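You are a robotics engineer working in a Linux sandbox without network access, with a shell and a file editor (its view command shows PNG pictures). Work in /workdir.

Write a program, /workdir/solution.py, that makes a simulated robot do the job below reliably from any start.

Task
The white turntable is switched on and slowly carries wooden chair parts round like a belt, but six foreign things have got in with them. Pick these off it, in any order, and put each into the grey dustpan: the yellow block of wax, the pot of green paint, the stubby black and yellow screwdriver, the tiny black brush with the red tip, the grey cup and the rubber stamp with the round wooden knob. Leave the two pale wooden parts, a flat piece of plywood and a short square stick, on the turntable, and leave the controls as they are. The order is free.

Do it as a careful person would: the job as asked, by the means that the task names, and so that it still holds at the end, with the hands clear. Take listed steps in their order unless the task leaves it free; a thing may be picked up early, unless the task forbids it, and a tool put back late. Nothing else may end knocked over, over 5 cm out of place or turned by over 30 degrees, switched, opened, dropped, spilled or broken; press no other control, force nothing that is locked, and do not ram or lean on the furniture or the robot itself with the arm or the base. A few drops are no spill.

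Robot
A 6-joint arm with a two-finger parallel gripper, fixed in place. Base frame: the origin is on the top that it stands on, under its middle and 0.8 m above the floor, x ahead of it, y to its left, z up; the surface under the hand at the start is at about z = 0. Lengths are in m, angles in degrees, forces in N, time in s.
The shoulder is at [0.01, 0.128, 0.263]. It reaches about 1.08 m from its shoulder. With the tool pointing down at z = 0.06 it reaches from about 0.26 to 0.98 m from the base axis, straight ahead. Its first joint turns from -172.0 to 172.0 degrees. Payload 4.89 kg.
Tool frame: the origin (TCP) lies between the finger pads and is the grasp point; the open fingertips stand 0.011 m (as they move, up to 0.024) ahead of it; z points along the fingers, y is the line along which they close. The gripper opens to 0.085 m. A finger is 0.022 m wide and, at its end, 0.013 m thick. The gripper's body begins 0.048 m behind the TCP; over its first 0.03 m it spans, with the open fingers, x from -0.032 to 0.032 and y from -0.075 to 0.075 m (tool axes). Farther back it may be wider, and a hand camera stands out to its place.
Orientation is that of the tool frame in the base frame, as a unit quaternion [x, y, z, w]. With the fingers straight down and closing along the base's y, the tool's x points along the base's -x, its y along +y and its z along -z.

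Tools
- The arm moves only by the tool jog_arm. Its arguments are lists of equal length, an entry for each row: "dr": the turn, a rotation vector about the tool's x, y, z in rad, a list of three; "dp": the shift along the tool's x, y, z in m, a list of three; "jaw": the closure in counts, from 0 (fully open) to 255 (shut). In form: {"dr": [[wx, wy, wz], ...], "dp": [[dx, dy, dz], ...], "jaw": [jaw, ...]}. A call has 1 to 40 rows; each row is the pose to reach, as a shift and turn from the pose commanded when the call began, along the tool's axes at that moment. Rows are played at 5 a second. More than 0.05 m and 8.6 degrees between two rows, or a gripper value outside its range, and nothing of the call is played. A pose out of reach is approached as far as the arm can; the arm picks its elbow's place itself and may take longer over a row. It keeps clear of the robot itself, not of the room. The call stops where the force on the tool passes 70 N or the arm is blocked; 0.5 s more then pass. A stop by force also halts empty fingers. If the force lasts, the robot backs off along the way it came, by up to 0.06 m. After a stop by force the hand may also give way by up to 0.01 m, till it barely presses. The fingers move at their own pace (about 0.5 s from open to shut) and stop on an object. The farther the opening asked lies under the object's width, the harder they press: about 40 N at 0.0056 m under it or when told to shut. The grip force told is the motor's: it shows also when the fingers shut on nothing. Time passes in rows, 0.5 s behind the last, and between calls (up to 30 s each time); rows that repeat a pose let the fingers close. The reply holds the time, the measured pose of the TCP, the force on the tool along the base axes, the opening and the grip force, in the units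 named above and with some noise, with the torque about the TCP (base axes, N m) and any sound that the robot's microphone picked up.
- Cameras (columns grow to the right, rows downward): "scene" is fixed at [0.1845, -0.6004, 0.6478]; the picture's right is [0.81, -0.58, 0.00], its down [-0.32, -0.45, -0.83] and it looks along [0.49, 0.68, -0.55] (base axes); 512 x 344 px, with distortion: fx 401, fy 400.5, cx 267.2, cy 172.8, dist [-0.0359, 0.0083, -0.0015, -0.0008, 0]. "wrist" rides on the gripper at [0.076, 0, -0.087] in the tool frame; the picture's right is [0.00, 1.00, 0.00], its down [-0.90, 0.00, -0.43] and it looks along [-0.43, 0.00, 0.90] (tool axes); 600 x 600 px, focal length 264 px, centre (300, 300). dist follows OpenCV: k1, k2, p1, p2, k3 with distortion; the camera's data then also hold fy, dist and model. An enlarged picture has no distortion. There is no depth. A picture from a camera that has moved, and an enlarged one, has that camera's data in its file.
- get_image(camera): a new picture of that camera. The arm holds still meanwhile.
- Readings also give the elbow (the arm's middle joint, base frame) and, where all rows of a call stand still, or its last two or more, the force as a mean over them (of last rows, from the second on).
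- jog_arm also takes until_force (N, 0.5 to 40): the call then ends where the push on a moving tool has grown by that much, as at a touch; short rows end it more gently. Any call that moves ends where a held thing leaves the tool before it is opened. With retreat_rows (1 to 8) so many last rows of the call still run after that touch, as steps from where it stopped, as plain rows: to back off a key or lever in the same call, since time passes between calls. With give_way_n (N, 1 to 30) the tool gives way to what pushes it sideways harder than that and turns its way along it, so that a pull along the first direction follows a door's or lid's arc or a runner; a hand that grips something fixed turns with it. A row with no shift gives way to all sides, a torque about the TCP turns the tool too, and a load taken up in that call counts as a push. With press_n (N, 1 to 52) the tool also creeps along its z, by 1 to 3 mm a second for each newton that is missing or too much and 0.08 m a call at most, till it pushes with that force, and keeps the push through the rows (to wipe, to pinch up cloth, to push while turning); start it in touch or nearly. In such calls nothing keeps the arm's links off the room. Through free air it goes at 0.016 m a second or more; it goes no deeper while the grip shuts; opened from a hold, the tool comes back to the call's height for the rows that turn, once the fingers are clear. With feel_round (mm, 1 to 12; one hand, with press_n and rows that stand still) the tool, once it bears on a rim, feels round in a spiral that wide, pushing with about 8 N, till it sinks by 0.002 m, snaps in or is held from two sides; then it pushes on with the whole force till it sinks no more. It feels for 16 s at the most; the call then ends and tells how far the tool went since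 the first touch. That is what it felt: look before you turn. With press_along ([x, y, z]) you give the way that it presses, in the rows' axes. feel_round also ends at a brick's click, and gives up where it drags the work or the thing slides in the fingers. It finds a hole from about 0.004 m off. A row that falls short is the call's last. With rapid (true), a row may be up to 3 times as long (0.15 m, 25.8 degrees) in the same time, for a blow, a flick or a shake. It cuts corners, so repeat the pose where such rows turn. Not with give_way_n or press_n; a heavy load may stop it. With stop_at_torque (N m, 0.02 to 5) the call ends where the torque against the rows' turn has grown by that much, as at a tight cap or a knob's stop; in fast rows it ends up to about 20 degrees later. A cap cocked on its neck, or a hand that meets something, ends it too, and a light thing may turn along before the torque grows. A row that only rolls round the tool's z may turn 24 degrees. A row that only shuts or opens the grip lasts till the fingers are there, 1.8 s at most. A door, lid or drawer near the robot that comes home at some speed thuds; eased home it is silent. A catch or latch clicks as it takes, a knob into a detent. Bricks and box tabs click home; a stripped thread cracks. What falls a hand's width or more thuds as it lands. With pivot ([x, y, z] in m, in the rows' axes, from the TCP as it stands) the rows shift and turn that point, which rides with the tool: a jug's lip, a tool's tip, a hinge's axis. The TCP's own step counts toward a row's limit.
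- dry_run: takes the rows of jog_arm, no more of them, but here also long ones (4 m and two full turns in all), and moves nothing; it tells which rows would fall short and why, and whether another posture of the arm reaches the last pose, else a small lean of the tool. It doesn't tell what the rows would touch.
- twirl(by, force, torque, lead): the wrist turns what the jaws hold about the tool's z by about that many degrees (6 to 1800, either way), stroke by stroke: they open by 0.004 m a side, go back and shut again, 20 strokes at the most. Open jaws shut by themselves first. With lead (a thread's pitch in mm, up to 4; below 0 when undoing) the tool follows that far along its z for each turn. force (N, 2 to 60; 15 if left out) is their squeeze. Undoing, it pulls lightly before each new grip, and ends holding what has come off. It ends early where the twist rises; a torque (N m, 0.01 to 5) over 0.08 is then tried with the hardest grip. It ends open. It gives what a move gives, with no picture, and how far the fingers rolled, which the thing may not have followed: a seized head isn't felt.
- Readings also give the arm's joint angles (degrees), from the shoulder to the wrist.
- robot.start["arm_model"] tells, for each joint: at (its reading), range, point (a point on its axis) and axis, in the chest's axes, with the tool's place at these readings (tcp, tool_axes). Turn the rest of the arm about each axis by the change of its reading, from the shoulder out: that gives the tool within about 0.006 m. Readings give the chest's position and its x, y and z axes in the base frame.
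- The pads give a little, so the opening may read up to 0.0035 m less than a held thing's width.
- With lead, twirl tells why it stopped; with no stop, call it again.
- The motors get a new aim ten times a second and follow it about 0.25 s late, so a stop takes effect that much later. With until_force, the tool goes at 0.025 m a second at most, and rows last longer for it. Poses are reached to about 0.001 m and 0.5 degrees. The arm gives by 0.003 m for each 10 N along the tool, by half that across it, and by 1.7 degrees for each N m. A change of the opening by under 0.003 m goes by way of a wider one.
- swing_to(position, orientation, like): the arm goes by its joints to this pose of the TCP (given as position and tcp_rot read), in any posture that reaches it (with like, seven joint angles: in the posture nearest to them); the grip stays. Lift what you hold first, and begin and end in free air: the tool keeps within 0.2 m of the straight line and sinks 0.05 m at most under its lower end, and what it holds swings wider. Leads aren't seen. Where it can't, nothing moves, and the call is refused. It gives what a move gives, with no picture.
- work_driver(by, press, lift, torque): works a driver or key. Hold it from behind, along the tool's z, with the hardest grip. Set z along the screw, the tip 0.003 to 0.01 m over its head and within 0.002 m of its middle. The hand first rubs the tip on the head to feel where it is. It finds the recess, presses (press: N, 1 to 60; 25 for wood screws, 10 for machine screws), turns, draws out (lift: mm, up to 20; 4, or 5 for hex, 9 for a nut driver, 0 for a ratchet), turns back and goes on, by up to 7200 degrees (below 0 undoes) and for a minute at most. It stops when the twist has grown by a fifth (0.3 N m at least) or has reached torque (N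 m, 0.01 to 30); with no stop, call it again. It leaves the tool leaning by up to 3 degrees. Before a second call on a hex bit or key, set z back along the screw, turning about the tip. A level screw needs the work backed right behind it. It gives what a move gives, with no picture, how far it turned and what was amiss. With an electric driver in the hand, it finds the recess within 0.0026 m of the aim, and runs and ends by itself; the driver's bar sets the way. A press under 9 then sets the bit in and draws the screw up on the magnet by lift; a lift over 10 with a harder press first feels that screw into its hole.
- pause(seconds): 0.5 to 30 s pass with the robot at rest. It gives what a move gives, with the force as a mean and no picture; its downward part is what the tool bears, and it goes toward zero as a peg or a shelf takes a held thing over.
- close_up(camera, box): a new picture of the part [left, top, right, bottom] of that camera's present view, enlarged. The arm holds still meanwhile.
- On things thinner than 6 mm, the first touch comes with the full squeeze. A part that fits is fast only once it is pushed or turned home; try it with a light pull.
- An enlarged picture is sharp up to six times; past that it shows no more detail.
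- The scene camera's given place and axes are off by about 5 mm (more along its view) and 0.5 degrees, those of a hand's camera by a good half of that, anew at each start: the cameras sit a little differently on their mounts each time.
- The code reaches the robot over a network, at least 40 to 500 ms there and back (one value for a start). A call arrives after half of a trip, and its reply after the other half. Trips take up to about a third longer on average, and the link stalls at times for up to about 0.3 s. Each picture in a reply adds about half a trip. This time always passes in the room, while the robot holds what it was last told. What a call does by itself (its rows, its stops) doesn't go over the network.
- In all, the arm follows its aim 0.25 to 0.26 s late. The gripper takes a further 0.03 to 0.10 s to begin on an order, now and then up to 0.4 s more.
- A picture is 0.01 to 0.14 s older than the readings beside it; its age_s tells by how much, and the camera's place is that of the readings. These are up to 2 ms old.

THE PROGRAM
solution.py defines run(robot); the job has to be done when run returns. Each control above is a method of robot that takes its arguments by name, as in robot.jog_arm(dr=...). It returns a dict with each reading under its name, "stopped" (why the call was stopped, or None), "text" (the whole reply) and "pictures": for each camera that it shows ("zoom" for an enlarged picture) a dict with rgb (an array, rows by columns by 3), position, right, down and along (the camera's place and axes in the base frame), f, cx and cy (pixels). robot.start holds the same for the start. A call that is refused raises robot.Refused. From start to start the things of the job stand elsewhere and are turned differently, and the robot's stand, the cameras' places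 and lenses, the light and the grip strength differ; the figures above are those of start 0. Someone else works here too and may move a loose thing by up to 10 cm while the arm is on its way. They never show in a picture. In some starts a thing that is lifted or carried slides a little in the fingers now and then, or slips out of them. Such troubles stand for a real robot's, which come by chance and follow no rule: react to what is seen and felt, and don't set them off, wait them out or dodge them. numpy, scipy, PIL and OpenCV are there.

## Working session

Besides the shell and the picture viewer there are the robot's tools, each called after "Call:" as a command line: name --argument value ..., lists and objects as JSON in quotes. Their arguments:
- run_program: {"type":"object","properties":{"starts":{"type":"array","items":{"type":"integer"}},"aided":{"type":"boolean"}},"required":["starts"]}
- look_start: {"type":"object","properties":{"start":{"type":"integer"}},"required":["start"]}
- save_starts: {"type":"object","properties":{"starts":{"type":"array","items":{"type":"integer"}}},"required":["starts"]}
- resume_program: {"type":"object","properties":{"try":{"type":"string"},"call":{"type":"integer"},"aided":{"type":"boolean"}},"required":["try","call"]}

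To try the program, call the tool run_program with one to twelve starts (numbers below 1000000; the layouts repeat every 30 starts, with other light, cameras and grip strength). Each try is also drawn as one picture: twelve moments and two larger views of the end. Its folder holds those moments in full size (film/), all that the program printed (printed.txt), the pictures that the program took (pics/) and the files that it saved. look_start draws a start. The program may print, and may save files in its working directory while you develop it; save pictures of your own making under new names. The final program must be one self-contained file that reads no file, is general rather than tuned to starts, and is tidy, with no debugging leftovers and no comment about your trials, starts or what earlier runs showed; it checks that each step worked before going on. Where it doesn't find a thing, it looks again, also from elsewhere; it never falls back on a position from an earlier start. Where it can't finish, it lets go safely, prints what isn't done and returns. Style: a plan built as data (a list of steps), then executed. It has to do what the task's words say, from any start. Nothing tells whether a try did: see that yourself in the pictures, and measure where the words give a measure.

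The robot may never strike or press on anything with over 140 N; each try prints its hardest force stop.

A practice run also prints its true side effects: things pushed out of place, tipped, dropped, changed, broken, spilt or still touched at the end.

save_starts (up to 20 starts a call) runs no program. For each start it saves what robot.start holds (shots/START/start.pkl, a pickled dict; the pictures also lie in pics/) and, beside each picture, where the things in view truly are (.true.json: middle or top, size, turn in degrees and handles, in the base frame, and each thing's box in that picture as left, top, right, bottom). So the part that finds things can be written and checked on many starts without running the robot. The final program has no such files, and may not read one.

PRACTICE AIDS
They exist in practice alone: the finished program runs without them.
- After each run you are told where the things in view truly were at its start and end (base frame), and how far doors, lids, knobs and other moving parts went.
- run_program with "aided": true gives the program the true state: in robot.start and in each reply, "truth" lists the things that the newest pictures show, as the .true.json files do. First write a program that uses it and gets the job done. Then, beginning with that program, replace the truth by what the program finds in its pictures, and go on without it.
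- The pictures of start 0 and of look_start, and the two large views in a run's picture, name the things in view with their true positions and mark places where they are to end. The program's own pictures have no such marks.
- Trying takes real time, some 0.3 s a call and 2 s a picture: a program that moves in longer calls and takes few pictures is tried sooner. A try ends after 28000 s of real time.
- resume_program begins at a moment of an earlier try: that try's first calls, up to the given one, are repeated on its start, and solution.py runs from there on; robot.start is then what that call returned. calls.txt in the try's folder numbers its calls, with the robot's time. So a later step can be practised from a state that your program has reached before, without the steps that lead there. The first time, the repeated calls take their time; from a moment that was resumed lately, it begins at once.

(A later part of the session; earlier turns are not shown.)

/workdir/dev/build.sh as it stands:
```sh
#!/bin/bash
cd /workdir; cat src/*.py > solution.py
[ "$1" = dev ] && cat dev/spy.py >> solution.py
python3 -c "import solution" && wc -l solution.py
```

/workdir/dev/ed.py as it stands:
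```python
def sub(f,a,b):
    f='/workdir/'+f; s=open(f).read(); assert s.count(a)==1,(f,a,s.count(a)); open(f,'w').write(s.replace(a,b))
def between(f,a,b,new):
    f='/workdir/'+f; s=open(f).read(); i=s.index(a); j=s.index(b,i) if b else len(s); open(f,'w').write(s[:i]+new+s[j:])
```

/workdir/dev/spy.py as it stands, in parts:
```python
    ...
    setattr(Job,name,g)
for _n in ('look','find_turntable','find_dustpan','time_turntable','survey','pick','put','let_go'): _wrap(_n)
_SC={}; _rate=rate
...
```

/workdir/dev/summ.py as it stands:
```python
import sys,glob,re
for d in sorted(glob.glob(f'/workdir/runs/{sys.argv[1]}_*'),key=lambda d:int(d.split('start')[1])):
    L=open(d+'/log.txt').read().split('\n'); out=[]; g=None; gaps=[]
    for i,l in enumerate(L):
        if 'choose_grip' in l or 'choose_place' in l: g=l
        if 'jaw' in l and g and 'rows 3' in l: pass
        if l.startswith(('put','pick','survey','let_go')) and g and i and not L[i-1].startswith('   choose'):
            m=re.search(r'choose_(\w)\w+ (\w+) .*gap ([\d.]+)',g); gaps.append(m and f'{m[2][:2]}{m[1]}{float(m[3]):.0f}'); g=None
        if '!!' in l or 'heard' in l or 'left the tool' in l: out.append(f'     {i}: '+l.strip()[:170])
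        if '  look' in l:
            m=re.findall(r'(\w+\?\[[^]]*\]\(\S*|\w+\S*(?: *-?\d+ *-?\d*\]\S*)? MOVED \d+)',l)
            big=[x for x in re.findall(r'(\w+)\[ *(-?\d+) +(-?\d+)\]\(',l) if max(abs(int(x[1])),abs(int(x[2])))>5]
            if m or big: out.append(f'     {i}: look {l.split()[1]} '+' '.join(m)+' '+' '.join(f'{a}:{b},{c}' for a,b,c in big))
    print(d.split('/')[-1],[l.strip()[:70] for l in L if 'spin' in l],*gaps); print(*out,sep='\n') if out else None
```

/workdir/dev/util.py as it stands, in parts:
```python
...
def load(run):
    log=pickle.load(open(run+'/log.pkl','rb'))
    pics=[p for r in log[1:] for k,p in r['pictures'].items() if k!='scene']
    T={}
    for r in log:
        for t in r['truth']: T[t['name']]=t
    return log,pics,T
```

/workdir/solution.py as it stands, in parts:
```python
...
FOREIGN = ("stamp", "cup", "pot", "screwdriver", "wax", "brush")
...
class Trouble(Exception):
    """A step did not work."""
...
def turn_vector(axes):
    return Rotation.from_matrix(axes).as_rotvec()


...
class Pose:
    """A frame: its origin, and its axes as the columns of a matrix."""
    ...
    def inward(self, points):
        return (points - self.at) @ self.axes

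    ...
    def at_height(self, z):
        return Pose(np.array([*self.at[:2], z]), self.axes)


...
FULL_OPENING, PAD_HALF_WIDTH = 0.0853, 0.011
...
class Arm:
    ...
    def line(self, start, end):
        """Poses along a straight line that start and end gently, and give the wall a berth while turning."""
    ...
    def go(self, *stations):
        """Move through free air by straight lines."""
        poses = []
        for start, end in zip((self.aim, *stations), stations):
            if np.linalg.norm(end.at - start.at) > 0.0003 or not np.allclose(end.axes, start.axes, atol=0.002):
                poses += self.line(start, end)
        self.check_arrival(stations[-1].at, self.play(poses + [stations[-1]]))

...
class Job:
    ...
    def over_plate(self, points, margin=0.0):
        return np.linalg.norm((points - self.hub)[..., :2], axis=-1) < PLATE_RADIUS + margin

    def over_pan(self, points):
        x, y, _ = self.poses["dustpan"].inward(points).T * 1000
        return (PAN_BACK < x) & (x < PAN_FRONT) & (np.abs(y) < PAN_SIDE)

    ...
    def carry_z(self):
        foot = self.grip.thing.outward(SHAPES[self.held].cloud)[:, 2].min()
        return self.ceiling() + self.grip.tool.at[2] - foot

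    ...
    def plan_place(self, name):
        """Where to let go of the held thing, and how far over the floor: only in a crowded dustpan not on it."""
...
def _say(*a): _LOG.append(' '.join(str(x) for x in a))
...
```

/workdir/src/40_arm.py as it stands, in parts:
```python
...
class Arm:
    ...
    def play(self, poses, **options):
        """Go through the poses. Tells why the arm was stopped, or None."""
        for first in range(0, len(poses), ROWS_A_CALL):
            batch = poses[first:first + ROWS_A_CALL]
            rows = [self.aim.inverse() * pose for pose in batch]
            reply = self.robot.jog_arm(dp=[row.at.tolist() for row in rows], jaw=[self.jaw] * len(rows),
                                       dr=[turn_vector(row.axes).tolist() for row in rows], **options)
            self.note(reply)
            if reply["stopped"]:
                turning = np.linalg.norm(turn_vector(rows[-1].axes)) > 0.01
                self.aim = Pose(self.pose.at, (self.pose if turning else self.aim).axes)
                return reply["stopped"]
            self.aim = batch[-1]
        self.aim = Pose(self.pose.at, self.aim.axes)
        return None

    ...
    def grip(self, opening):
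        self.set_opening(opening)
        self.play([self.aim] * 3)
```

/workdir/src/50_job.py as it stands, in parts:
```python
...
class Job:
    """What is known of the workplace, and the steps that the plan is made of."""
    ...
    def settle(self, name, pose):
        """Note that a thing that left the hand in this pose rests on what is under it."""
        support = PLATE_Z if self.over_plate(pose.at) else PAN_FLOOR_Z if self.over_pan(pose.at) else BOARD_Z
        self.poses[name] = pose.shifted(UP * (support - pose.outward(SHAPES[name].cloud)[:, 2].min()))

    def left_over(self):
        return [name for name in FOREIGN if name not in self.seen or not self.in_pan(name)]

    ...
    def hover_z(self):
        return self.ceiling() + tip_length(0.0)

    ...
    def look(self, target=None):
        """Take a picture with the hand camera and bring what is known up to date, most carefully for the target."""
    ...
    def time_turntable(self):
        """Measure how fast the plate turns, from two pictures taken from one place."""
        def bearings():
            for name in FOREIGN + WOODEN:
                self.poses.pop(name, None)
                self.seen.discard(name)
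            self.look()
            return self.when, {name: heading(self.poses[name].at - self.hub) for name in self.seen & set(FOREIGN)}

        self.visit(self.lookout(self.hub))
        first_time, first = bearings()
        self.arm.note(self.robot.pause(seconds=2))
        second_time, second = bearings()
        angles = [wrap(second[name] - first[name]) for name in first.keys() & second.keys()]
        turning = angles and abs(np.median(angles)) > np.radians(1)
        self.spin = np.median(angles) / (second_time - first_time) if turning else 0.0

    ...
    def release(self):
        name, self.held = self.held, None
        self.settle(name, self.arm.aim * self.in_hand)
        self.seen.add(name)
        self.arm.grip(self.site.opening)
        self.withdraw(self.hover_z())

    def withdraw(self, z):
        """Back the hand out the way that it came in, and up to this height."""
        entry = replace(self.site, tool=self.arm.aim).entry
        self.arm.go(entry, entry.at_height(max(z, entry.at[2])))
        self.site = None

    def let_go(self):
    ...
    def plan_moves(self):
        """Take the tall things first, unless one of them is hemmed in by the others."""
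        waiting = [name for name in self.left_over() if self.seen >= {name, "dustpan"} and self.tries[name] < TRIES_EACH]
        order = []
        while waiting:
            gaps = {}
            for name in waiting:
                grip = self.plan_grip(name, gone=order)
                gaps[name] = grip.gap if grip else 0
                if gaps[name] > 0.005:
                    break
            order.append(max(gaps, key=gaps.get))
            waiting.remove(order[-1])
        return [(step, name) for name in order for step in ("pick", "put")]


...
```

```bash
cd /workdir && python3 dev/summ.py 017; cat runs/017_start88/log.txt | cut -c1-200
```

```text
017_start83 ['spin 0.0 hub [ 0.854 -0.047  0.08 ] wall -44.0 -0.178 shift [ 2.1 -1.4'] stg9 stp9 cug9 cup9 pog9 pop9 scg9 scp9 wag9 wap9 brg7 brp8
     41: look 6 cup(0.77) MOVED 49 
     134: look 17 wax(0.89) MOVED 8 
017_start85 ['spin 0.0 hub [ 0.857 -0.046  0.08 ] wall -45.0 -0.186 shift [ 1.4  -2.'] stg9 stp9 cug9 cup9 pog9 pop9 scg9 scp9 wag9 wap8 brg7 brp8
017_start86 ['spin 0.0 hub [ 0.857 -0.049  0.08 ] wall -45.0 -0.186 shift [-2.8  -3.'] stg9 stp9 cug9 cup9 pog9 pop9 scg9 scp9 wag9 wap9 brg7 brg7 brp7
     120: !! pick Trouble('the brush slipped out of the fingers')
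     122: call 81 t 205.5 rows 3 jaw 255 [0.9395, -0.0048, 0.1448] 0.0001 26.5 stopped in row 2: the held thing left the tool; the commanded pose is
     125: look 15 brush(0.70) MOVED 25 
     132: look 17 brush(0.79) MOVED 72 
017_start87 ['spin 0.0 hub [ 0.892 -0.084  0.08 ] wall -45.0 -0.18 shift [-1.95 -3.2'] stg9 stp9 cug9 cup9 pog9 pop9 scg9 scp9 wag9 wap9 brg8 brp9 scg9 scp9
     85: call 56 t 166.2 rows 21 jaw 187 [0.7596, -0.0538, 0.1629] 0.0224 0.1 stopped in row 13: the held thing left the tool; the commanded pose is
     86: !! put Trouble('the arm did not get where it was sent (stopped in row 13: the held thing left the tool; the commanded pose is now the measured one)')
     91: look 11 screwdriver(0.80) MOVED 163 
     120: look 15 plywood(0.88) MOVED 8 screwdriver(0.71) MOVED 58 
     156: look 19 stamp(0.67) MOVED 8 
017_start88 ['spin 0.0 hub [ 0.855 -0.049  0.08 ] wall -44.0 -0.182 shift [2.5  0.85'] stg9 stp9 cug9 cug9 cup9 pog9 pop9 scg9 scg9 scg9 scp9 wag9 wag9 wap9 brg7 brp3
     49: !! pick Trouble('the fingers did not close on the cup')
     55: look 7 cup(0.81) MOVED 29 
     107: call 69 t 187.4 rows 5 jaw 186 [0.9492, -0.0856, 0.1581] 0.0233 0.2 stopped in row 5: the held thing left the tool; the commanded pose is
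     108: !! pick Trouble('the screwdriver slipped out of the fingers')
     128: !! pick Trouble('the screwdriver slipped out of the fingers')
     130: call 81 t 219.0 rows 3 jaw 186 [0.9463, -0.0926, 0.1586] 0.023 0.1 stopped in row 1: the held thing left the tool; the commanded pose is
     133: look 17 screwdriver(0.72) MOVED 11 
     165: call 103 t 279.8 rows 4 jaw 144 [0.7731, -0.0687, 0.1452] 0.0377 0.0 stopped in row 4: the held thing left the tool; the commanded pose is
     166: !! pick Trouble('the wax slipped out of the fingers')
     171: look 22 wax(0.89) MOVED 8 
017_start89 ['spin 0.0 hub [ 0.574 -0.537  0.08 ] wall -90.0 -0.184 shift [-1.7   1.'] stg9 stp9 cug9 cup9 pog9 pop9 scg9 scp9 wag9 wap9 brg7 brp6
find_turntable
   call 2 t 6.8 rows 22 jaw 0 [0.7818, -0.0336, 0.3499] 0.0852 0.1 
find_dustpan
   call 4 t 13.8 rows 13 jaw 0 [0.5301, -0.0302, 0.4189] 0.0852 0.1 
time_turntable
   call 6 t 19.9 rows 14 jaw 0 [0.7843, -0.0443, 0.3306] 0.0852 0.1 
  look 0 cpu 1.4 dustpan?(0.85) stamp(0.75) cup(0.77) pot(0.69) screwdriver(0.75) wax(0.88) brush(0.71) plywood(0.89) stick(0.84)
  look 1 cpu 1.5 dustpan? stamp(0.73) cup(0.76) pot(0.69) screwdriver(0.75) wax(0.88) brush(0.72) plywood(0.89) stick(0.84)
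  spin 0.0 hub [ 0.855 -0.049  0.08 ] wall -44.0 -0.182 shift [2.5  0.85 3.35]
survey
   call 10 t 26.8 rows 3 jaw 0 [0.7858, -0.0446, 0.3305] 0.0852 0.0 
  look 2 cpu 0.8 dustpan? stamp(0.73) cup(0.77) pot(0.70) screwdriver(0.74) wax(0.89) brush(0.71) plywood(0.85) stick(0.88)
   call 12 t 31.7 rows 17 jaw 0 [0.4428, -0.1154, 0.3296] 0.0852 0.1 
  look 3 cpu 0.7 dustpan(0.83) stamp cup pot screwdriver wax brush plywood stick
   choose_grip stamp at [0.787 0.015 0.147] lean [-0.  0.  0.] twist 18 w 34 open 56 gap 9.0 cpu 0.1
   choose_grip cup at [0.861 0.042 0.122] lean [-0.  0.  0.] twist 22 w 60 open 82 gap 9.0 cpu 0.1
   choose_grip pot at [ 0.856 -0.137  0.125] lean [-0.  0.  0.] twist 19 w 52 open 74 gap 9.0 cpu 0.1
   choose_grip screwdriver at [ 0.949 -0.087  0.107] lean [-0. -8.  0.] twist 27 w 34 open 56 gap 9.0 cpu 0.6
   choose_grip wax at [ 0.775 -0.077  0.106] lean [-0.  0.  0.] twist -44 w 45 open 67 gap 8.7 cpu 0.2
   choose_grip brush at [ 0.915 -0.     0.104] lean [-0.  0.  0.] twist 43 w 5 open 18 gap 7.3 cpu 1.1
pick stamp
   choose_grip stamp at [0.787 0.015 0.147] lean [-0.  0.  0.] twist 18 w 34 open 56 gap 9.0 cpu 0.1
   call 14 t 39.5 rows 19 jaw 0 [0.7864, 0.0163, 0.2118] 0.0852 0.1 
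  look 4 cpu 1.1 dustpan stamp(0.69) cup(0.74) pot(0.74) screwdriver wax(0.88) brush plywood(0.82) stick(0.85)
   choose_grip stamp at [0.789 0.016 0.147] lean [-0.  0.  0.] twist 15 w 34 open 56 gap 9.0 cpu 0.1
   call 16 t 42.1 rows 3 jaw 88 [0.7868, 0.0171, 0.2118] 0.0559 0.0 
   call 17 t 46.7 rows 20 jaw 88 [0.7906, 0.0154, 0.1467] 0.0559 0.0 
   call 18 t 48.6 rows 3 jaw 183 [0.7906, 0.0154, 0.1469] 0.0312 25.5 
   call 19 t 50.4 rows 6 jaw 183 [0.7889, 0.0153, 0.2289] 0.0312 25.4 
put stamp
   choose_place stamp at [ 0.538 -0.18   0.08 ] lean [-0.  0.  0.] twist 62 w 0 open 43 gap 9.0 cpu 0.0
   call 20 t 54.3 rows 16 jaw 183 [0.5396, -0.1795, 0.2264] 0.0312 25.7 
  look 5 cpu 0.6 dustpan(0.81) cup pot screwdriver wax brush plywood stick
   choose_place stamp at [ 0.537 -0.182  0.08 ] lean [-0.  0.  0.] twist 63 w 0 open 43 gap 9.0 cpu 0.0
   call 22 t 56.4 rows 3 jaw 183 [0.5374, -0.1813, 0.2271] 0.0312 25.5 
   call 23 t 64.2 rows 39 jaw 183 [0.5367, -0.1831, 0.0795] 0.0312 25.0 stopped in row 36: the force on the tool changed by as much as was ask
   call 24 t 65.6 rows 3 jaw 126 [0.536, -0.1822, 0.0795] 0.0438 0.0 
   call 25 t 67.6 rows 7 jaw 126 [0.5375, -0.1824, 0.1839] 0.0438 0.0 
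pick cup
   choose_grip cup at [0.86  0.042 0.122] lean [-0.  0.  0.] twist 65 w 60 open 82 gap 9.0 cpu 0.1
   call 26 t 72.8 rows 21 jaw 0 [0.8583, 0.0434, 0.1829] 0.0853 0.1 
  look 6 cpu 1.6 dustpan cup(0.81) pot screwdriver(0.75) wax(0.87) brush(0.79) plywood(0.88) stick(0.88) stamp
   choose_grip cup at [0.86  0.04  0.122] lean [-0.  0.  0.] twist 62 w 60 open 82 gap 9.0 cpu 0.1
   call 28 t 75.8 rows 3 jaw 10 [0.8608, 0.0398, 0.1833] 0.0825 0.0 
   call 29 t 80.2 rows 19 jaw 10 [0.86, 0.0397, 0.1225] 0.0825 0.0 
   call 30 t 81.6 rows 3 jaw 89 [0.86, 0.0397, 0.1225] 0.0552 0.1 
   call 31 t 82.8 rows 3 jaw 98 [0.86, 0.0398, 0.1225] 0.0521 0.1 
   call 32 t 84.0 rows 3 jaw 107 [0.86, 0.0398, 0.1224] 0.0492 0.1 
   call 33 t 85.4 rows 3 jaw 10 [0.86, 0.0398, 0.1224] 0.0825 0.0 
  !! pick Trouble('the fingers did not close on the cup')
let_go
   call 34 t 86.6 rows 3 jaw 10 [0.86, 0.0398, 0.1224] 0.0825 0.0 
   call 35 t 88.2 rows 5 jaw 10 [0.8606, 0.0406, 0.1834] 0.0825 0.1 
survey
   call 36 t 92.0 rows 16 jaw 0 [0.7844, -0.0451, 0.3313] 0.0848 0.1 
  look 7 cpu 1.8 dustpan? cup(0.81) MOVED 29 pot(0.68) screwdriver(0.76) wax(0.89) brush(0.66) plywood(0.90) stick(0.86) stamp?
   call 38 t 97.8 rows 17 jaw 0 [0.4393, -0.1155, 0.3291] 0.0848 0.1 
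  look 8 cpu 0.6 dustpan(0.83) cup pot screwdriver wax brush plywood stick stamp(0.69)
   choose_grip cup at [0.844 0.016 0.122] lean [-0.  0.  0.] twist 22 w 60 open 82 gap 9.0 cpu 0.1
   choose_grip pot at [ 0.856 -0.137  0.125] lean [-0.  0.  0.] twist 23 w 52 open 74 gap 9.0 cpu 0.1
   choose_grip screwdriver at [ 0.95  -0.086  0.107] lean [-0. -8.  0.] twist 27 w 34 open 56 gap 9.0 cpu 0.7
   choose_grip wax at [ 0.776 -0.076  0.106] lean [-0.  0.  0.] twist -43 w 45 open 67 gap 8.7 cpu 0.2
   choose_grip brush at [ 0.915 -0.001  0.104] lean [-0.  0.  0.] twist 45 w 5 open 18 gap 7.3 cpu 1.1
pick cup
   choose_grip cup at [0.844 0.016 0.122] lean [-0.  0.  0.] twist 22 w 60 open 82 gap 9.0 cpu 0.1
   call 40 t 106.0 rows 21 jaw 0 [0.845, 0.0187, 0.1856] 0.0848 0.0 
  look 9 cpu 1.8 dustpan cup(0.81) pot(0.73) screwdriver wax(0.85) brush(0.75) plywood(0.85) stick(0.85) stamp
   choose_grip cup at [0.843 0.016 0.122] lean [-0.  0.  0.] twist 26 w 60 open 82 gap 9.0 cpu 0.1
   call 42 t 109.3 rows 3 jaw 10 [0.8431, 0.0142, 0.1854] 0.0821 0.0 
   call 43 t 113.9 rows 20 jaw 10 [0.8427, 0.0157, 0.1207] 0.0821 0.1 
   call 44 t 115.4 rows 3 jaw 89 [0.8428, 0.0157, 0.1214] 0.0584 9.6 
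   call 45 t 117.2 rows 6 jaw 89 [0.843, 0.0146, 0.2009] 0.0584 8.9 
put cup
   choose_place cup at [ 0.46  -0.163  0.055] lean [-0.  0.  0.] twist 2 w 0 open 69 gap 9.0 cpu 0.0
   call 46 t 122.0 rows 20 jaw 89 [0.4608, -0.1613, 0.2039] 0.0579 8.6 
  look 10 cpu 0.6 dustpan(0.83) pot screwdriver wax brush plywood stick stamp
   choose_place cup at [ 0.46  -0.163  0.055] lean [-0.  0.  0.] twist 2 w 0 open 69 gap 9.0 cpu 0.0
   call 48 t 124.0 rows 3 jaw 89 [0.4591, -0.1629, 0.2021] 0.0579 8.4 
   call 49 t 132.0 rows 39 jaw 89 [0.4598, -0.1643, 0.0536] 0.0579 8.1 stopped in row 37: the force on the tool changed by as much as was ask
   call 50 t 133.3 rows 3 jaw 49 [0.4598, -0.1643, 0.0536] 0.0691 0.0 
   call 51 t 135.5 rows 8 jaw 49 [0.46, -0.1639, 0.1819] 0.0691 0.0 
pick pot
   choose_grip pot at [ 0.856 -0.138  0.125] lean [-0.  0.  0.] twist 5 w 52 open 74 gap 9.0 cpu 0.1
   call 52 t 140.6 rows 21 jaw 0 [0.856, -0.1358, 0.1851] 0.0851 0.1 
  look 11 cpu 1.1 dustpan pot(0.74) screwdriver(0.78) wax(0.90) brush(0.76) plywood(0.90) stick(0.89) stamp cup
   choose_grip pot at [ 0.855 -0.137  0.125] lean [-0.  0.  0.] twist 4 w 52 open 74 gap 9.0 cpu 0.1
   call 54 t 143.2 rows 3 jaw 34 [0.8557, -0.1383, 0.186] 0.0745 0.1 
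   call 55 t 147.6 rows 19 jaw 34 [0.8541, -0.1387, 0.1243] 0.0745 0.0 
   call 56 t 149.0 rows 3 jaw 123 [0.8542, -0.1387, 0.1248] 0.052 33.6 
   call 57 t 150.5 rows 5 jaw 123 [0.8539, -0.1371, 0.1865] 0.052 33.7 
put pot
   choose_place pot at [ 0.39  -0.147  0.058] lean [-0.  0.  0.] twist -3 w 0 open 61 gap 9.0 cpu 0.0
   call 58 t 155.7 rows 22 jaw 123 [0.3918, -0.1466, 0.1857] 0.052 33.8 
  look 12 cpu 0.7 dustpan(0.86) screwdriver wax brush plywood stick stamp cup
   choose_place pot at [ 0.39  -0.147  0.058] lean [-0.  0.  0.] twist -3 w 0 open 61 gap 9.0 cpu 0.0
   call 60 t 157.8 rows 3 jaw 123 [0.3887, -0.1475, 0.186] 0.052 34.1 
   call 61 t 165.2 rows 35 jaw 123 [0.3892, -0.1478, 0.0542] 0.052 33.6 stopped in row 34: the force on the tool changed by as much as was ask
   call 62 t 166.5 rows 3 jaw 73 [0.3892, -0.1478, 0.0542] 0.061 0.0 
   call 63 t 168.5 rows 7 jaw 73 [0.39, -0.1486, 0.1651] 0.061 0.0 
pick screwdriver
   choose_grip screwdriver at [ 0.95  -0.086  0.107] lean [-0. -8.  0.] twist 27 w 34 open 56 gap 9.0 cpu 1.1
   call 64 t 176.1 rows 28 jaw 0 [0.9478, -0.0863, 0.1665] 0.0851 0.1 
  look 13 cpu 0.8 dustpan screwdriver(0.79) wax brush(0.76) plywood(0.89) stick(0.84) stamp cup pot
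   choose_grip screwdriver at [ 0.95  -0.086  0.108] lean [ 6.  0. -0.] twist 27 w 34 open 56 gap 9.0 cpu 1.0
   call 66 t 179.7 rows 5 jaw 87 [0.9503, -0.0858, 0.1662] 0.0567 0.1 
   call 67 t 184.1 rows 19 jaw 87 [0.9501, -0.0844, 0.1073] 0.0567 0.1 
   call 68 t 185.4 rows 3 jaw 186 [0.9502, -0.0844, 0.1075] 0.0375 42.8 
   call 69 t 187.4 rows 5 jaw 186 [0.9492, -0.0856, 0.1581] 0.0233 0.2 stopped in row 5: the held thing left the tool; the commanded pose is 
  !! pick Trouble('the screwdriver slipped out of the fingers')
let_go
   call 70 t 188.6 rows 3 jaw 186 [0.9492, -0.0856, 0.1581] 0.0233 0.0 
survey
   call 71 t 192.0 rows 14 jaw 0 [0.7839, -0.0443, 0.3302] 0.0851 0.1 
  look 14 cpu 0.8 dustpan? wax(0.89) brush(0.68) plywood(0.86) stick(0.87) stamp? cup? pot? screwdriver(0.76)
   call 73 t 196.9 rows 17 jaw 0 [0.4401, -0.1135, 0.3281] 0.0851 0.0 
  look 15 cpu 1.1 dustpan(0.83) wax brush plywood stick stamp(0.69) cup(0.86) pot(0.64) screwdriver
   choose_grip screwdriver at [ 0.952 -0.09   0.107] lean [ -0. -16.   0.] twist 26 w 34 open 56 gap 9.0 cpu 1.0
   choose_grip wax at [ 0.775 -0.077  0.106] lean [-0.  0.  0.] twist -44 w 45 open 67 gap 9.0 cpu 0.2
   choose_grip brush at [0.916 0.    0.104] lean [-0.  0.  0.] twist 42 w 5 open 18 gap 7.3 cpu 1.3
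pick screwdriver
   choose_grip screwdriver at [ 0.952 -0.09   0.107] lean [ -0. -16.   0.] twist 26 w 34 open 56 gap 9.0 cpu 0.8
   call 75 t 207.3 rows 25 jaw 0 [0.9531, -0.0897, 0.1668] 0.0851 0.1 
  look 16 cpu 1.0 dustpan wax brush(0.75) plywood(0.92) stick(0.80) stamp cup pot screwdriver(0.75)
   choose_grip screwdriver at [ 0.949 -0.091  0.108] lean [ -0. -24.   0.] twist 31 w 34 open 56 gap 9.0 cpu 0.8
   call 77 t 210.9 rows 5 jaw 87 [0.9508, -0.0904, 0.1674] 0.0565 0.0 
   call 78 t 215.3 rows 19 jaw 87 [0.9472, -0.0911, 0.1091] 0.0565 0.0 
   call 79 t 216.7 rows 3 jaw 186 [0.9472, -0.0911, 0.1094] 0.0365 42.9 
   call 80 t 218.3 rows 5 jaw 186 [0.9463, -0.0926, 0.1587] 0.023 0.0 
  !! pick Trouble('the screwdriver slipped out of the fingers')
let_go
   call 81 t 219.0 rows 3 jaw 186 [0.9463, -0.0926, 0.1586] 0.023 0.1 stopped in row 1: the held thing left the tool; the commanded pose is 
survey
   call 82 t 222.4 rows 14 jaw 0 [0.7855, -0.0431, 0.3297] 0.0852 0.1 
  look 17 cpu 0.9 dustpan? wax(0.89) brush(0.66) plywood(0.85) stick(0.85) stamp? cup? pot? screwdriver(0.72) MOVED 11
   call 84 t 227.4 rows 17 jaw 0 [0.4414, -0.1162, 0.3296] 0.0852 0.0 
  look 18 cpu 0.9 dustpan(0.83) wax brush plywood stick stamp(0.68) cup(0.86) pot(0.65) screwdriver
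   choose_grip screwdriver at [ 0.94  -0.099  0.107] lean [-0. -8.  0.] twist 23 w 34 open 56 gap 9.0 cpu 0.7
   choose_grip wax at [ 0.776 -0.079  0.106] lean [-0.  0.  0.] twist -44 w 45 open 67 gap 9.0 cpu 0.2
   choose_grip brush at [0.915 0.    0.104] lean [-0.  0.  0.] twist 42 w 5 open 18 gap 7.3 cpu 1.2
pick screwdriver
   choose_grip screwdriver at [ 0.94  -0.099  0.107] lean [-0. -8.  0.] twist 23 w 34 open 56 gap 9.0 cpu 0.8
   call 86 t 237.2 rows 24 jaw 0 [0.9383, -0.0976, 0.1659] 0.0852 0.2 
  look 19 cpu 0.8 dustpan wax brush(0.76) plywood(0.88) stick(0.86) stamp cup pot screwdriver(0.80)
   choose_grip screwdriver at [ 0.939 -0.101  0.107] lean [-0. -8.  0.] twist 23 w 34 open 56 gap 9.0 cpu 0.8
   call 88 t 240.2 rows 3 jaw 87 [0.9391, -0.1009, 0.1667] 0.0564 0.0 
   call 89 t 244.6 rows 19 jaw 87 [0.9387, -0.1005, 0.1066] 0.0564 0.1 
   call 90 t 246.0 rows 3 jaw 186 [0.9387, -0.1005, 0.1069] 0.0369 43.2 
   call 91 t 247.6 rows 5 jaw 186 [0.9381, -0.1021, 0.1582] 0.0369 43.0 
put screwdriver
   choose_place screwdriver at [ 0.441 -0.07   0.04 ] lean [-0. -8.  0.] twist 8 w 0 open 43 gap 9.0 cpu 0.0
   call 92 t 252.9 rows 23 jaw 186 [0.4411, -0.0704, 0.1584] 0.0369 43.1 
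  look 20 cpu 0.7 dustpan wax brush plywood stick stamp cup(0.73) pot(0.58)
   choose_place screwdriver at [ 0.441 -0.07   0.04 ] lean [-0. -8.  0.] twist 8 w 0 open 43 gap 9.0 cpu 0.0
   call 94 t 255.1 rows 3 jaw 186 [0.4407, -0.0713, 0.1581] 0.0369 42.3 
   call 95 t 261.6 rows 33 jaw 186 [0.4402, -0.0696, 0.0401] 0.0369 42.7 stopped in row 29: the force on the tool changed by as much as was ask
   call 96 t 263.0 rows 3 jaw 126 [0.4402, -0.0696, 0.0401] 0.0429 0.1 
   call 97 t 265.0 rows 7 jaw 126 [0.4393, -0.0685, 0.1568] 0.0429 0.1 
pick wax
   choose_grip wax at [ 0.771 -0.07   0.106] lean [-0.  0.  0.] twist -45 w 45 open 67 gap 9.0 cpu 0.3
   call 98 t 269.2 rows 16 jaw 0 [0.7715, -0.0703, 0.1562] 0.0854 0.0 
  look 21 cpu 1.3 dustpan wax(0.87) brush(0.76) plywood(0.80) stick(0.86) stamp cup pot screwdriver
   choose_grip wax at [ 0.772 -0.069  0.106] lean [-0.  0.  0.] twist -42 w 45 open 67 gap 9.0 cpu 0.2
   call 100 t 272.1 rows 3 jaw 55 [0.7716, -0.0685, 0.1563] 0.067 0.0 
   call 101 t 276.1 rows 17 jaw 55 [0.7729, -0.0686, 0.1061] 0.067 0.0 
   call 102 t 277.6 rows 3 jaw 144 [0.773, -0.0686, 0.1065] 0.0451 42.3 
   call 103 t 279.8 rows 4 jaw 144 [0.7731, -0.0687, 0.1452] 0.0377 0.0 stopped in row 4: the held thing left the tool; the commanded pose is 
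  !! pick Trouble('the wax slipped out of the fingers')
let_go
   call 104 t 281.0 rows 3 jaw 144 [0.7731, -0.0687, 0.1452] 0.0377 0.0 
survey
   call 105 t 284.6 rows 15 jaw 0 [0.7834, -0.0441, 0.3309] 0.0847 0.1 
  look 22 cpu 0.7 dustpan? brush(0.69) plywood(0.85) stick(0.83) stamp? cup? pot? screwdriver? wax(0.89) MOVED 8
   call 107 t 289.3 rows 17 jaw 0 [0.4417, -0.1115, 0.3282] 0.0847 0.1 
  look 23 cpu 0.9 dustpan(0.82) brush plywood stick stamp(0.68) cup(0.85) pot(0.65) screwdriver(0.78) wax
   choose_grip wax at [ 0.772 -0.072  0.106] lean [-0.  0.  0.] twist -43 w 45 open 67 gap 9.0 cpu 0.2
   choose_grip brush at [0.915 0.001 0.104] lean [-0.  0.  0.] twist 44 w 5 open 18 gap 7.3 cpu 1.2
pick wax
   choose_grip wax at [ 0.772 -0.072  0.106] lean [-0.  0.  0.] twist -43 w 45 open 67 gap 9.0 cpu 0.2
   call 109 t 296.3 rows 18 jaw 0 [0.7733, -0.0744, 0.1588] 0.0847 0.0 
  look 24 cpu 1.0 dustpan brush(0.78) plywood(0.82) stick(0.85) stamp cup pot screwdriver wax(0.89)
   choose_grip wax at [ 0.774 -0.072  0.106] lean [-0.  0.  0.] twist -43 w 45 open 67 gap 9.0 cpu 0.2
   call 111 t 298.9 rows 3 jaw 55 [0.7734, -0.0718, 0.1585] 0.0669 0.1 
   call 112 t 303.1 rows 18 jaw 55 [0.7736, -0.0722, 0.1048] 0.0669 0.1 
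   call 113 t 304.5 rows 3 jaw 144 [0.7736, -0.0722, 0.1053] 0.0454 42.3 
   call 114 t 305.9 rows 4 jaw 144 [0.7744, -0.0718, 0.1456] 0.0454 42.2 
put wax
   choose_place wax at [ 0.531 -0.105  0.039] lean [-0.  0.  0.] twist -75 w 0 open 54 gap 9.0 cpu 0.0
   call 115 t 309.2 rows 13 jaw 144 [0.5284, -0.1044, 0.1451] 0.0454 42.4 
  look 25 cpu 0.7 dustpan brush plywood stick stamp cup pot(0.55) screwdriver(0.59)
   choose_place wax at [ 0.531 -0.105  0.039] lean [-0.  0.  0.] twist -75 w 0 open 54 gap 9.0 cpu 0.0
   call 117 t 311.3 rows 3 jaw 144 [0.5322, -0.1063, 0.1456] 0.0454 41.6 
   call 118 t 317.3 rows 30 jaw 144 [0.5314, -0.1057, 0.0387] 0.0454 42.1 stopped in row 27: the force on the tool changed by as much as was ask
   call 119 t 318.7 rows 3 jaw 94 [0.5322, -0.106, 0.0387] 0.0543 0.0 
   call 120 t 320.7 rows 7 jaw 94 [0.531, -0.1057, 0.1442] 0.0543 0.0 
pick brush
   choose_grip brush at [0.916 0.001 0.104] lean [-0.  0.  0.] twist -137 w 5 open 18 gap 7.3 cpu 1.1
   call 121 t 326.4 rows 19 jaw 0 [0.9165, 0.0005, 0.1461] 0.0846 0.0 
  look 26 cpu 0.8 dustpan brush(0.77) plywood(0.80) stick(0.84) stamp cup pot screwdriver wax
   choose_grip brush at [ 0.919 -0.002  0.104] lean [-0.  0.  0.] twist -135 w 5 open 18 gap 7.3 cpu 1.1
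   call 123 t 329.7 rows 3 jaw 201 [0.9191, -0.0002, 0.1466] 0.0185 0.0 
   call 124 t 333.2 rows 19 jaw 201 [0.9207, -0.0023, 0.1042] 0.0185 0.0 stopped in row 15: the force on the tool changed by as much as was ask
   call 125 t 334.4 rows 3 jaw 201 [0.9206, -0.0023, 0.1043] 0.0185 0.1 
   call 126 t 335.8 rows 3 jaw 255 [0.9207, -0.0023, 0.1043] 0.0052 39.9 
   call 127 t 337.1 rows 4 jaw 255 [0.9196, -0.0025, 0.1429] 0.0052 39.6 
put brush
   choose_place brush at [ 0.391 -0.091  0.037] lean [-0.  0.  0.] twist -96 w 0 open 14 gap 4.2 cpu 1.4
   call 128 t 344.3 rows 25 jaw 255 [0.3916, -0.0915, 0.1452] 0.0052 40.4 
  look 27 cpu 0.8 dustpan(0.74) plywood stick stamp(0.61) cup(0.76) pot(0.60) screwdriver(0.75) wax(0.88)
   choose_place brush at [ 0.478 -0.104  0.037] lean [-0.  0.  0.] twist -42 w 0 open 14 gap 2.1 cpu 0.9
   call 130 t 349.6 rows 14 jaw 255 [0.4793, -0.1022, 0.1436] 0.0052 39.8 
  look 28 cpu 0.6 dustpan plywood stick stamp cup pot(0.60) screwdriver(0.73) wax(0.88)
   choose_place brush at [ 0.478 -0.104  0.037] lean [-0.  0.  0.] twist -42 w 0 open 14 gap 3.0 cpu 0.9
   call 132 t 352.6 rows 3 jaw 255 [0.478, -0.1047, 0.1442] 0.0052 40.2 
   call 133 t 358.7 rows 31 jaw 255 [0.4772, -0.1051, 0.0375] 0.0052 40.0 stopped in row 28: the force on the tool changed by as much as was ask
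   call 134 t 360.1 rows 3 jaw 212 [0.4778, -0.1041, 0.0373] 0.0139 0.0 
   call 135 t 362.1 rows 7 jaw 212 [0.4785, -0.1047, 0.1444] 0.0139 0.0 
survey
   call 136 t 366.3 rows 18 jaw 0 [0.7839, -0.0415, 0.3302] 0.0847 0.0 
  look 29 cpu 0.7 dustpan? plywood(0.85) stick(0.85) stamp? cup? pot? screwdriver? wax? brush?
   call 138 t 371.1 rows 17 jaw 0 [0.441, -0.1143, 0.3295] 0.0847 0.0 
  look 30 cpu 0.9 dustpan(0.82) plywood stick stamp(0.68) cup(0.86) pot(0.64) screwdriver(0.77) wax(0.90) brush(0.81)
```

View /workdir/runs/017_start88/film.png

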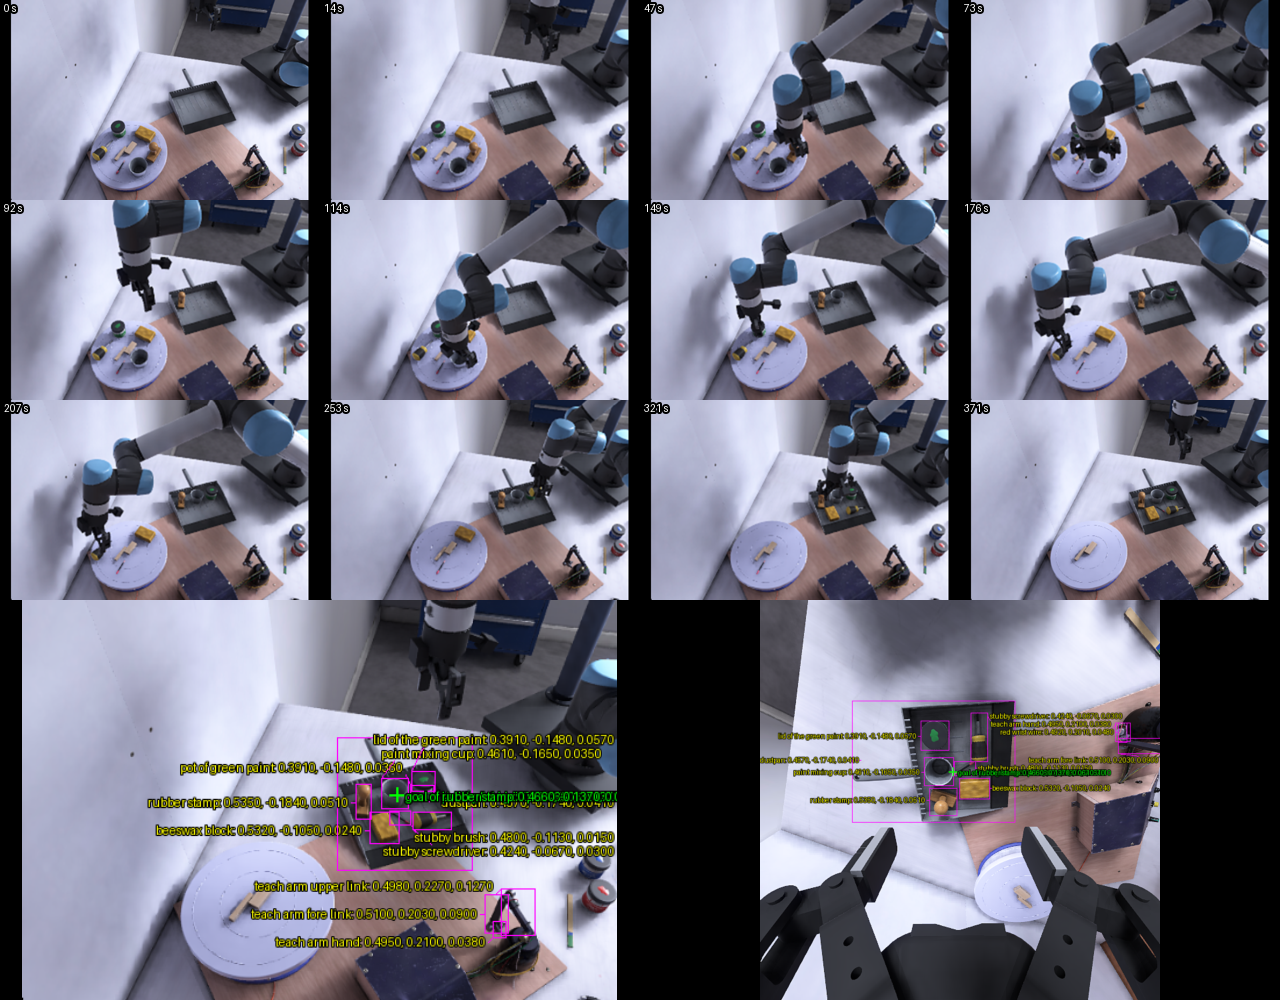

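```bash
cd /workdir/dev && python3 - <<'E'
from ed import *
sub('src/40_arm.py','''                turning = np.linalg.norm(turn_vector(rows[-1].axes)) > 0.01
                self.aim = Pose(self.pose.at, (self.pose if turning else self.aim).axes)''','''                turned = np.linalg.norm(turn_vector(rows[-1].axes)) > 0.01
                self.aim = Pose(self.pose.at, (self.pose if turned else self.aim).axes)''')
sub('src/50_job.py','''        turning = angles and abs(np.median(angles)) > np.radians(1)
        self.spin = np.median(angles) / (second_time - first_time) if turning else 0.0''','''        moving = angles and abs(np.median(angles)) > np.radians(1)
        self.spin = np.median(angles) / (second_time - first_time) if moving else 0.0''')
sub('src/50_job.py','''        self.settle(name, self.arm.aim * self.in_hand)
        self.seen.add(name)
        self.arm.grip(self.site.opening)
        self.withdraw(self.hover_z())
''','''        self.settle(name, self.arm.aim * self.in_hand)
        self.arm.grip(self.site.opening)
        self.withdraw(self.hover_z())

    def confirm(self, name):
        """See that a thing that was set down has stayed in the dustpan."""
        self.arm.grip(FULL_OPENING)
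        self.look()
        if name in self.left_over():
            raise Trouble(f"the {name} is not to be seen in the dustpan")
''')
sub('src/50_job.py','for step in ("pick", "put")]','for step in ("pick", "put", "confirm")]')
sub('dev/spy.py',"'pick','put','let_go')","'pick','put','confirm','let_go')")
E
grep -n "look \|call 8[0-6] " ../runs/016_start83/log.txt | sed -n 14,26p | cut -c1-220
cat > seed.py <<'E'
"""append a seeded state (from look K of a run) to solution.py, for resume_program tests"""
import sys,pickle,base64
run,k,lost=sys.argv[1],int(sys.argv[2]),sys.argv[3].split(',')
d=pickle.load(open(f'/workdir/runs/{run}/looks.pkl','rb'))[k]
s={q:d[q] for q in ('before','tint','shift','wall')}
open('/workdir/solution.py','a').write(f'''
import base64
_S=pickle.loads(base64.b64decode({base64.b64encode(pickle.dumps(s))!r})); _init=Job.__init__
def _seeded(self,robot):
    _init(self,robot); self.poses={{n:Pose(*p) for n,p in _S['before'].items()}}; self.tint=_S['tint']; self.shift=_S['shift']; self.arm.wall=Pose(*_S['wall']); self.spin=0.0; self.lost=set({lost!r})
Job.__init__=_seeded
''')
E
```

```text
105:  look 13 cpu 1.1 dustpan[-1  1](0.66) brush[-2 -2] plywood[-2 -2] stick[0 0] stamp[ 0 -2](0.66) cup[ 0 -1](0.87) pot[-1 -2](0.54) screwdriver[-1 -2](0.70)
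114:  look 14 cpu 0.8 dustpan[-1  1] brush[-2 -3](0.79) plywood[-1 -2](0.95) stick[ 0 -2](0.90) stamp[ 0 -2] cup[ 0 -1] pot[-1 -2] screwdriver[-1 -2] wax[-1 -1]
120:   call 80 t 212.5 rows 4 jaw 255 [0.9402, 0.0172, 0.1444] 0.0045 30.6 
123:   call 81 t 216.2 rows 18 jaw 255 [0.7553, 0.012, 0.1448] 0.0 27.3 stopped in row 10: the held thing left the tool; the commanded pose is heard: thud
127:   call 83 t 220.5 rows 12 jaw 0 [0.7848, -0.0434, 0.3296] 0.0854 0.0 
128:  look 15 cpu 1.3 dustpan?[-1  1] plywood[-3 -2](0.84) stick[-2  1](0.86) stamp[-3 -2](0.70) cup[ 0 -1](0.75) pot?[-1 -2] screwdriver[-1 -2](0.62) wax[-2  0](0.92) brush?[  9 -39](0.41)
129:   call 85 t 225.3 rows 13 jaw 0 [0.5385, -0.0178, 0.33] 0.0854 0.0 
130:  look 16 cpu 1.5 dustpan[-1  1](0.82) plywood(0.80) stick stamp[-1 -1](0.64) cup[ 0 -1](0.87) pot[-3  0](0.66) screwdriver[-1 -1](0.78) wax[-1  0](0.89) brush?[  9 -39](0.58)
132:  look 17 cpu 0.9 dustpan[-1  1](0.69) plywood[-1 -4](0.85) stick[-1 -3](0.89) stamp[-1 -4](0.67) cup[-2 -2](0.80) pot[ 0 -3](0.56) screwdriver[-3 -4](0.61) wax[-1 -2](0.88) brush?[  9 -39](0.13)
134:  look 18 cpu 1.3 dustpan[-1  1](0.84) plywood[-1 -4](0.79) stick(0.84) stamp[ 0 -4](0.70) cup[-3 -3](0.88) pot[-2 -3](0.56) screwdriver[-1 -4](0.77) wax[ 1 -2](0.93) brush?[  9 -39](0.62)
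136:  look 19 cpu 1.1 dustpan[-1  1](0.71) plywood[1 0](0.88) stick[-1  1](0.83) stamp[-1 -1](0.64) cup[0 0](0.80) pot[0 1](0.58) screwdriver[-3  2](0.57) wax[-1  1](0.88) brush?[  9 -39](0.39)
138:  look 20 cpu 1.1 dustpan[-1  1](0.83) plywood(0.77) stick(0.79) stamp[1 0](0.68) cup[2 0](0.87) pot[0 2](0.57) screwdriver[1 1](0.76) wax[1 1](0.92) brush[ 0 -2](0.64) MOVED 80
146:  look 21 cpu 0.8 dustpan?[-1  1] plywood[0 0](0.85) stick[-1  1](0.86) stamp[-2 -2](0.72) cup[2 0](0.84) pot?[0 2] screwdriver[1 1](0.69) wax[-2  0](0.93) brush?[ 0 -2]
```

```bash
cd /workdir/dev && ./build.sh dev && python3 seed.py 016_start83 15 brush && cd .. && python3 -c "import solution"
```

```text
1261 solution.py
```

Call:
resume_program --try "016_start83" --call 84 --aided true

```text
start 83: the program ran to its end; ended at 230 s after 4 calls; force stops 0; side effects: none; picture: runs/018_start83/film.png
truly, at the start (base frame, m): beeswax block middle [0.779, -0.089, 0.091], turned -152.0 degrees; dustpan middle [0.55, -0.066, 0.041], turned 65.0 degrees; pot of green paint middle [0.855, -0.137, 0.103], turned -152.0 degrees; stubby screwdriver middle [0.935, -0.095, 0.096], turned -152.0 degrees; stubby brush middle [0.943, 0.021, 0.082], turned 40.0 degrees; paint mixing cup middle [0.862, 0.043, 0.103], turned -152.0 degrees; rubber stamp middle [0.771, 0.016, 0.119], turned -59.0 degrees; red elbow wire middle [0.501, 0.216, 0.147]; green elbow wire middle [0.5, 0.217, 0.142]; teach arm upper link middle [0.498, 0.227, 0.127], turned to -0.0 degrees (shut 0.0, open 60.0); teach arm fore link middle [0.51, 0.203, 0.09], turned to 0.0 degrees (shut 0.0, open 100.0)
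truly, at the end (base frame, m): beeswax block middle [0.638, -0.005, 0.026], turned -146.0 degrees; dustpan middle [0.55, -0.066, 0.041], turned 65.0 degrees; pot of green paint middle [0.486, -0.028, 0.036], turned -167.0 degrees; stubby screwdriver middle [0.54, 0.051, 0.03], turned 180.0 degrees; stubby brush middle [0.581, 0.004, 0.016], turned 47.0 degrees; paint mixing cup middle [0.56, -0.055, 0.035], turned -179.0 degrees; rubber stamp middle [0.635, -0.091, 0.052], turned -117.0 degrees; lid of the green paint middle [0.486, -0.028, 0.057], turned -167.0 degrees; grey elbow wire middle [0.503, 0.212, 0.146]; red elbow wire middle [0.501, 0.216, 0.147]; green elbow wire middle [0.5, 0.217, 0.142]; teach arm upper link middle [0.498, 0.227, 0.127], turned to -0.0 degrees (shut 0.0, open 60.0); teach arm fore link middle [0.51, 0.203, 0.09], turned to 0.0 degrees (shut 0.0, open 100.0); red wrist wire middle [0.492, 0.201, 0.048]; teach arm hand middle [0.495, 0.21, 0.038], turned to 0.0 degrees (shut 0.0, open 110.0); teach arm swivel middle [0.498, 0.262, 0.085], turned to -0.0 degrees (shut 0.0, open -45.0)
truly, parts that move: teach arm upper link turns from 0 (shut) to 60 (open) degrees: -0 at the start, -0 to -0 on the way, -0 at the end; teach arm fore link turns from 0 (shut) to 100 (open) degrees: 0 at the start, 0 to 0 on the way, 0 at the end; turntable plate turns from 0 (shut) to 90 (open) degrees: -17.2 at the start, -17.3 to -16.8 on the way, -17.2 at the end; teach arm swivel turns from 0 (shut) to -45 (open) degrees: -0 at the start, -0 to -0 on the way, -0 at the end; teach arm hand turns from 0 (shut) to 110 (open) degrees: 0 at the start, 0 to 0 on the way, 0 at the end; turntable knob turns from -135 (shut) to 135 (open) degrees: 25 at the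 start, 25 to 25 on the way, 25 at the end; yellow play button slides from 0 (shut) to 1 (open) mm: -0 at the start, -0 to -0 on the way, -0 at the end
```

```bash
cd /workdir/dev && cat > drops.py <<'E'

# ======== development only: let go of things between plate and dustpan, to exercise the recovery
_put=Job.put; _D={}
def _dropping(self,name):
    if not _D:
        _D['rng']=np.random.default_rng(int(abs(self.shift.sum())*1e7)); _D['todo']=set(_D['rng'].choice(FOREIGN,3,replace=False))
    if name not in _D['todo']: return _put(self,name)
    _D['todo'].discard(name)
    place,_=self.plan_place(name); path=self.arm.line(self.arm.aim,place.tool.at_height(self.carry_z()))
    pts=[Pose(a.at+s*(b.at-a.at),a.axes) for a,b in zip(path,path[1:]) for s in np.arange(0,1,0.004/max(np.linalg.norm(b.at-a.at),0.004))]
    off=[p for p in pts if not self.over_plate(p.at,-0.01) and not (self.over_pan(p.at) and abs(self.poses['dustpan'].inward(p.at)[1])<0.1 and self.poses['dustpan'].inward(p.at)[0]<0.12)]
    p=off[_D['rng'].integers(len(off))]; self.arm.go(p); self.arm.grip(self.grip.opening); _say('DROPPED',name,p.at)
    raise Trouble('test drop of '+name)
Job.put=_dropping
E
./build.sh dev && cat drops.py >> ../solution.py && cd .. && python3 -c "import solution"
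```

```text
1261 solution.py
```

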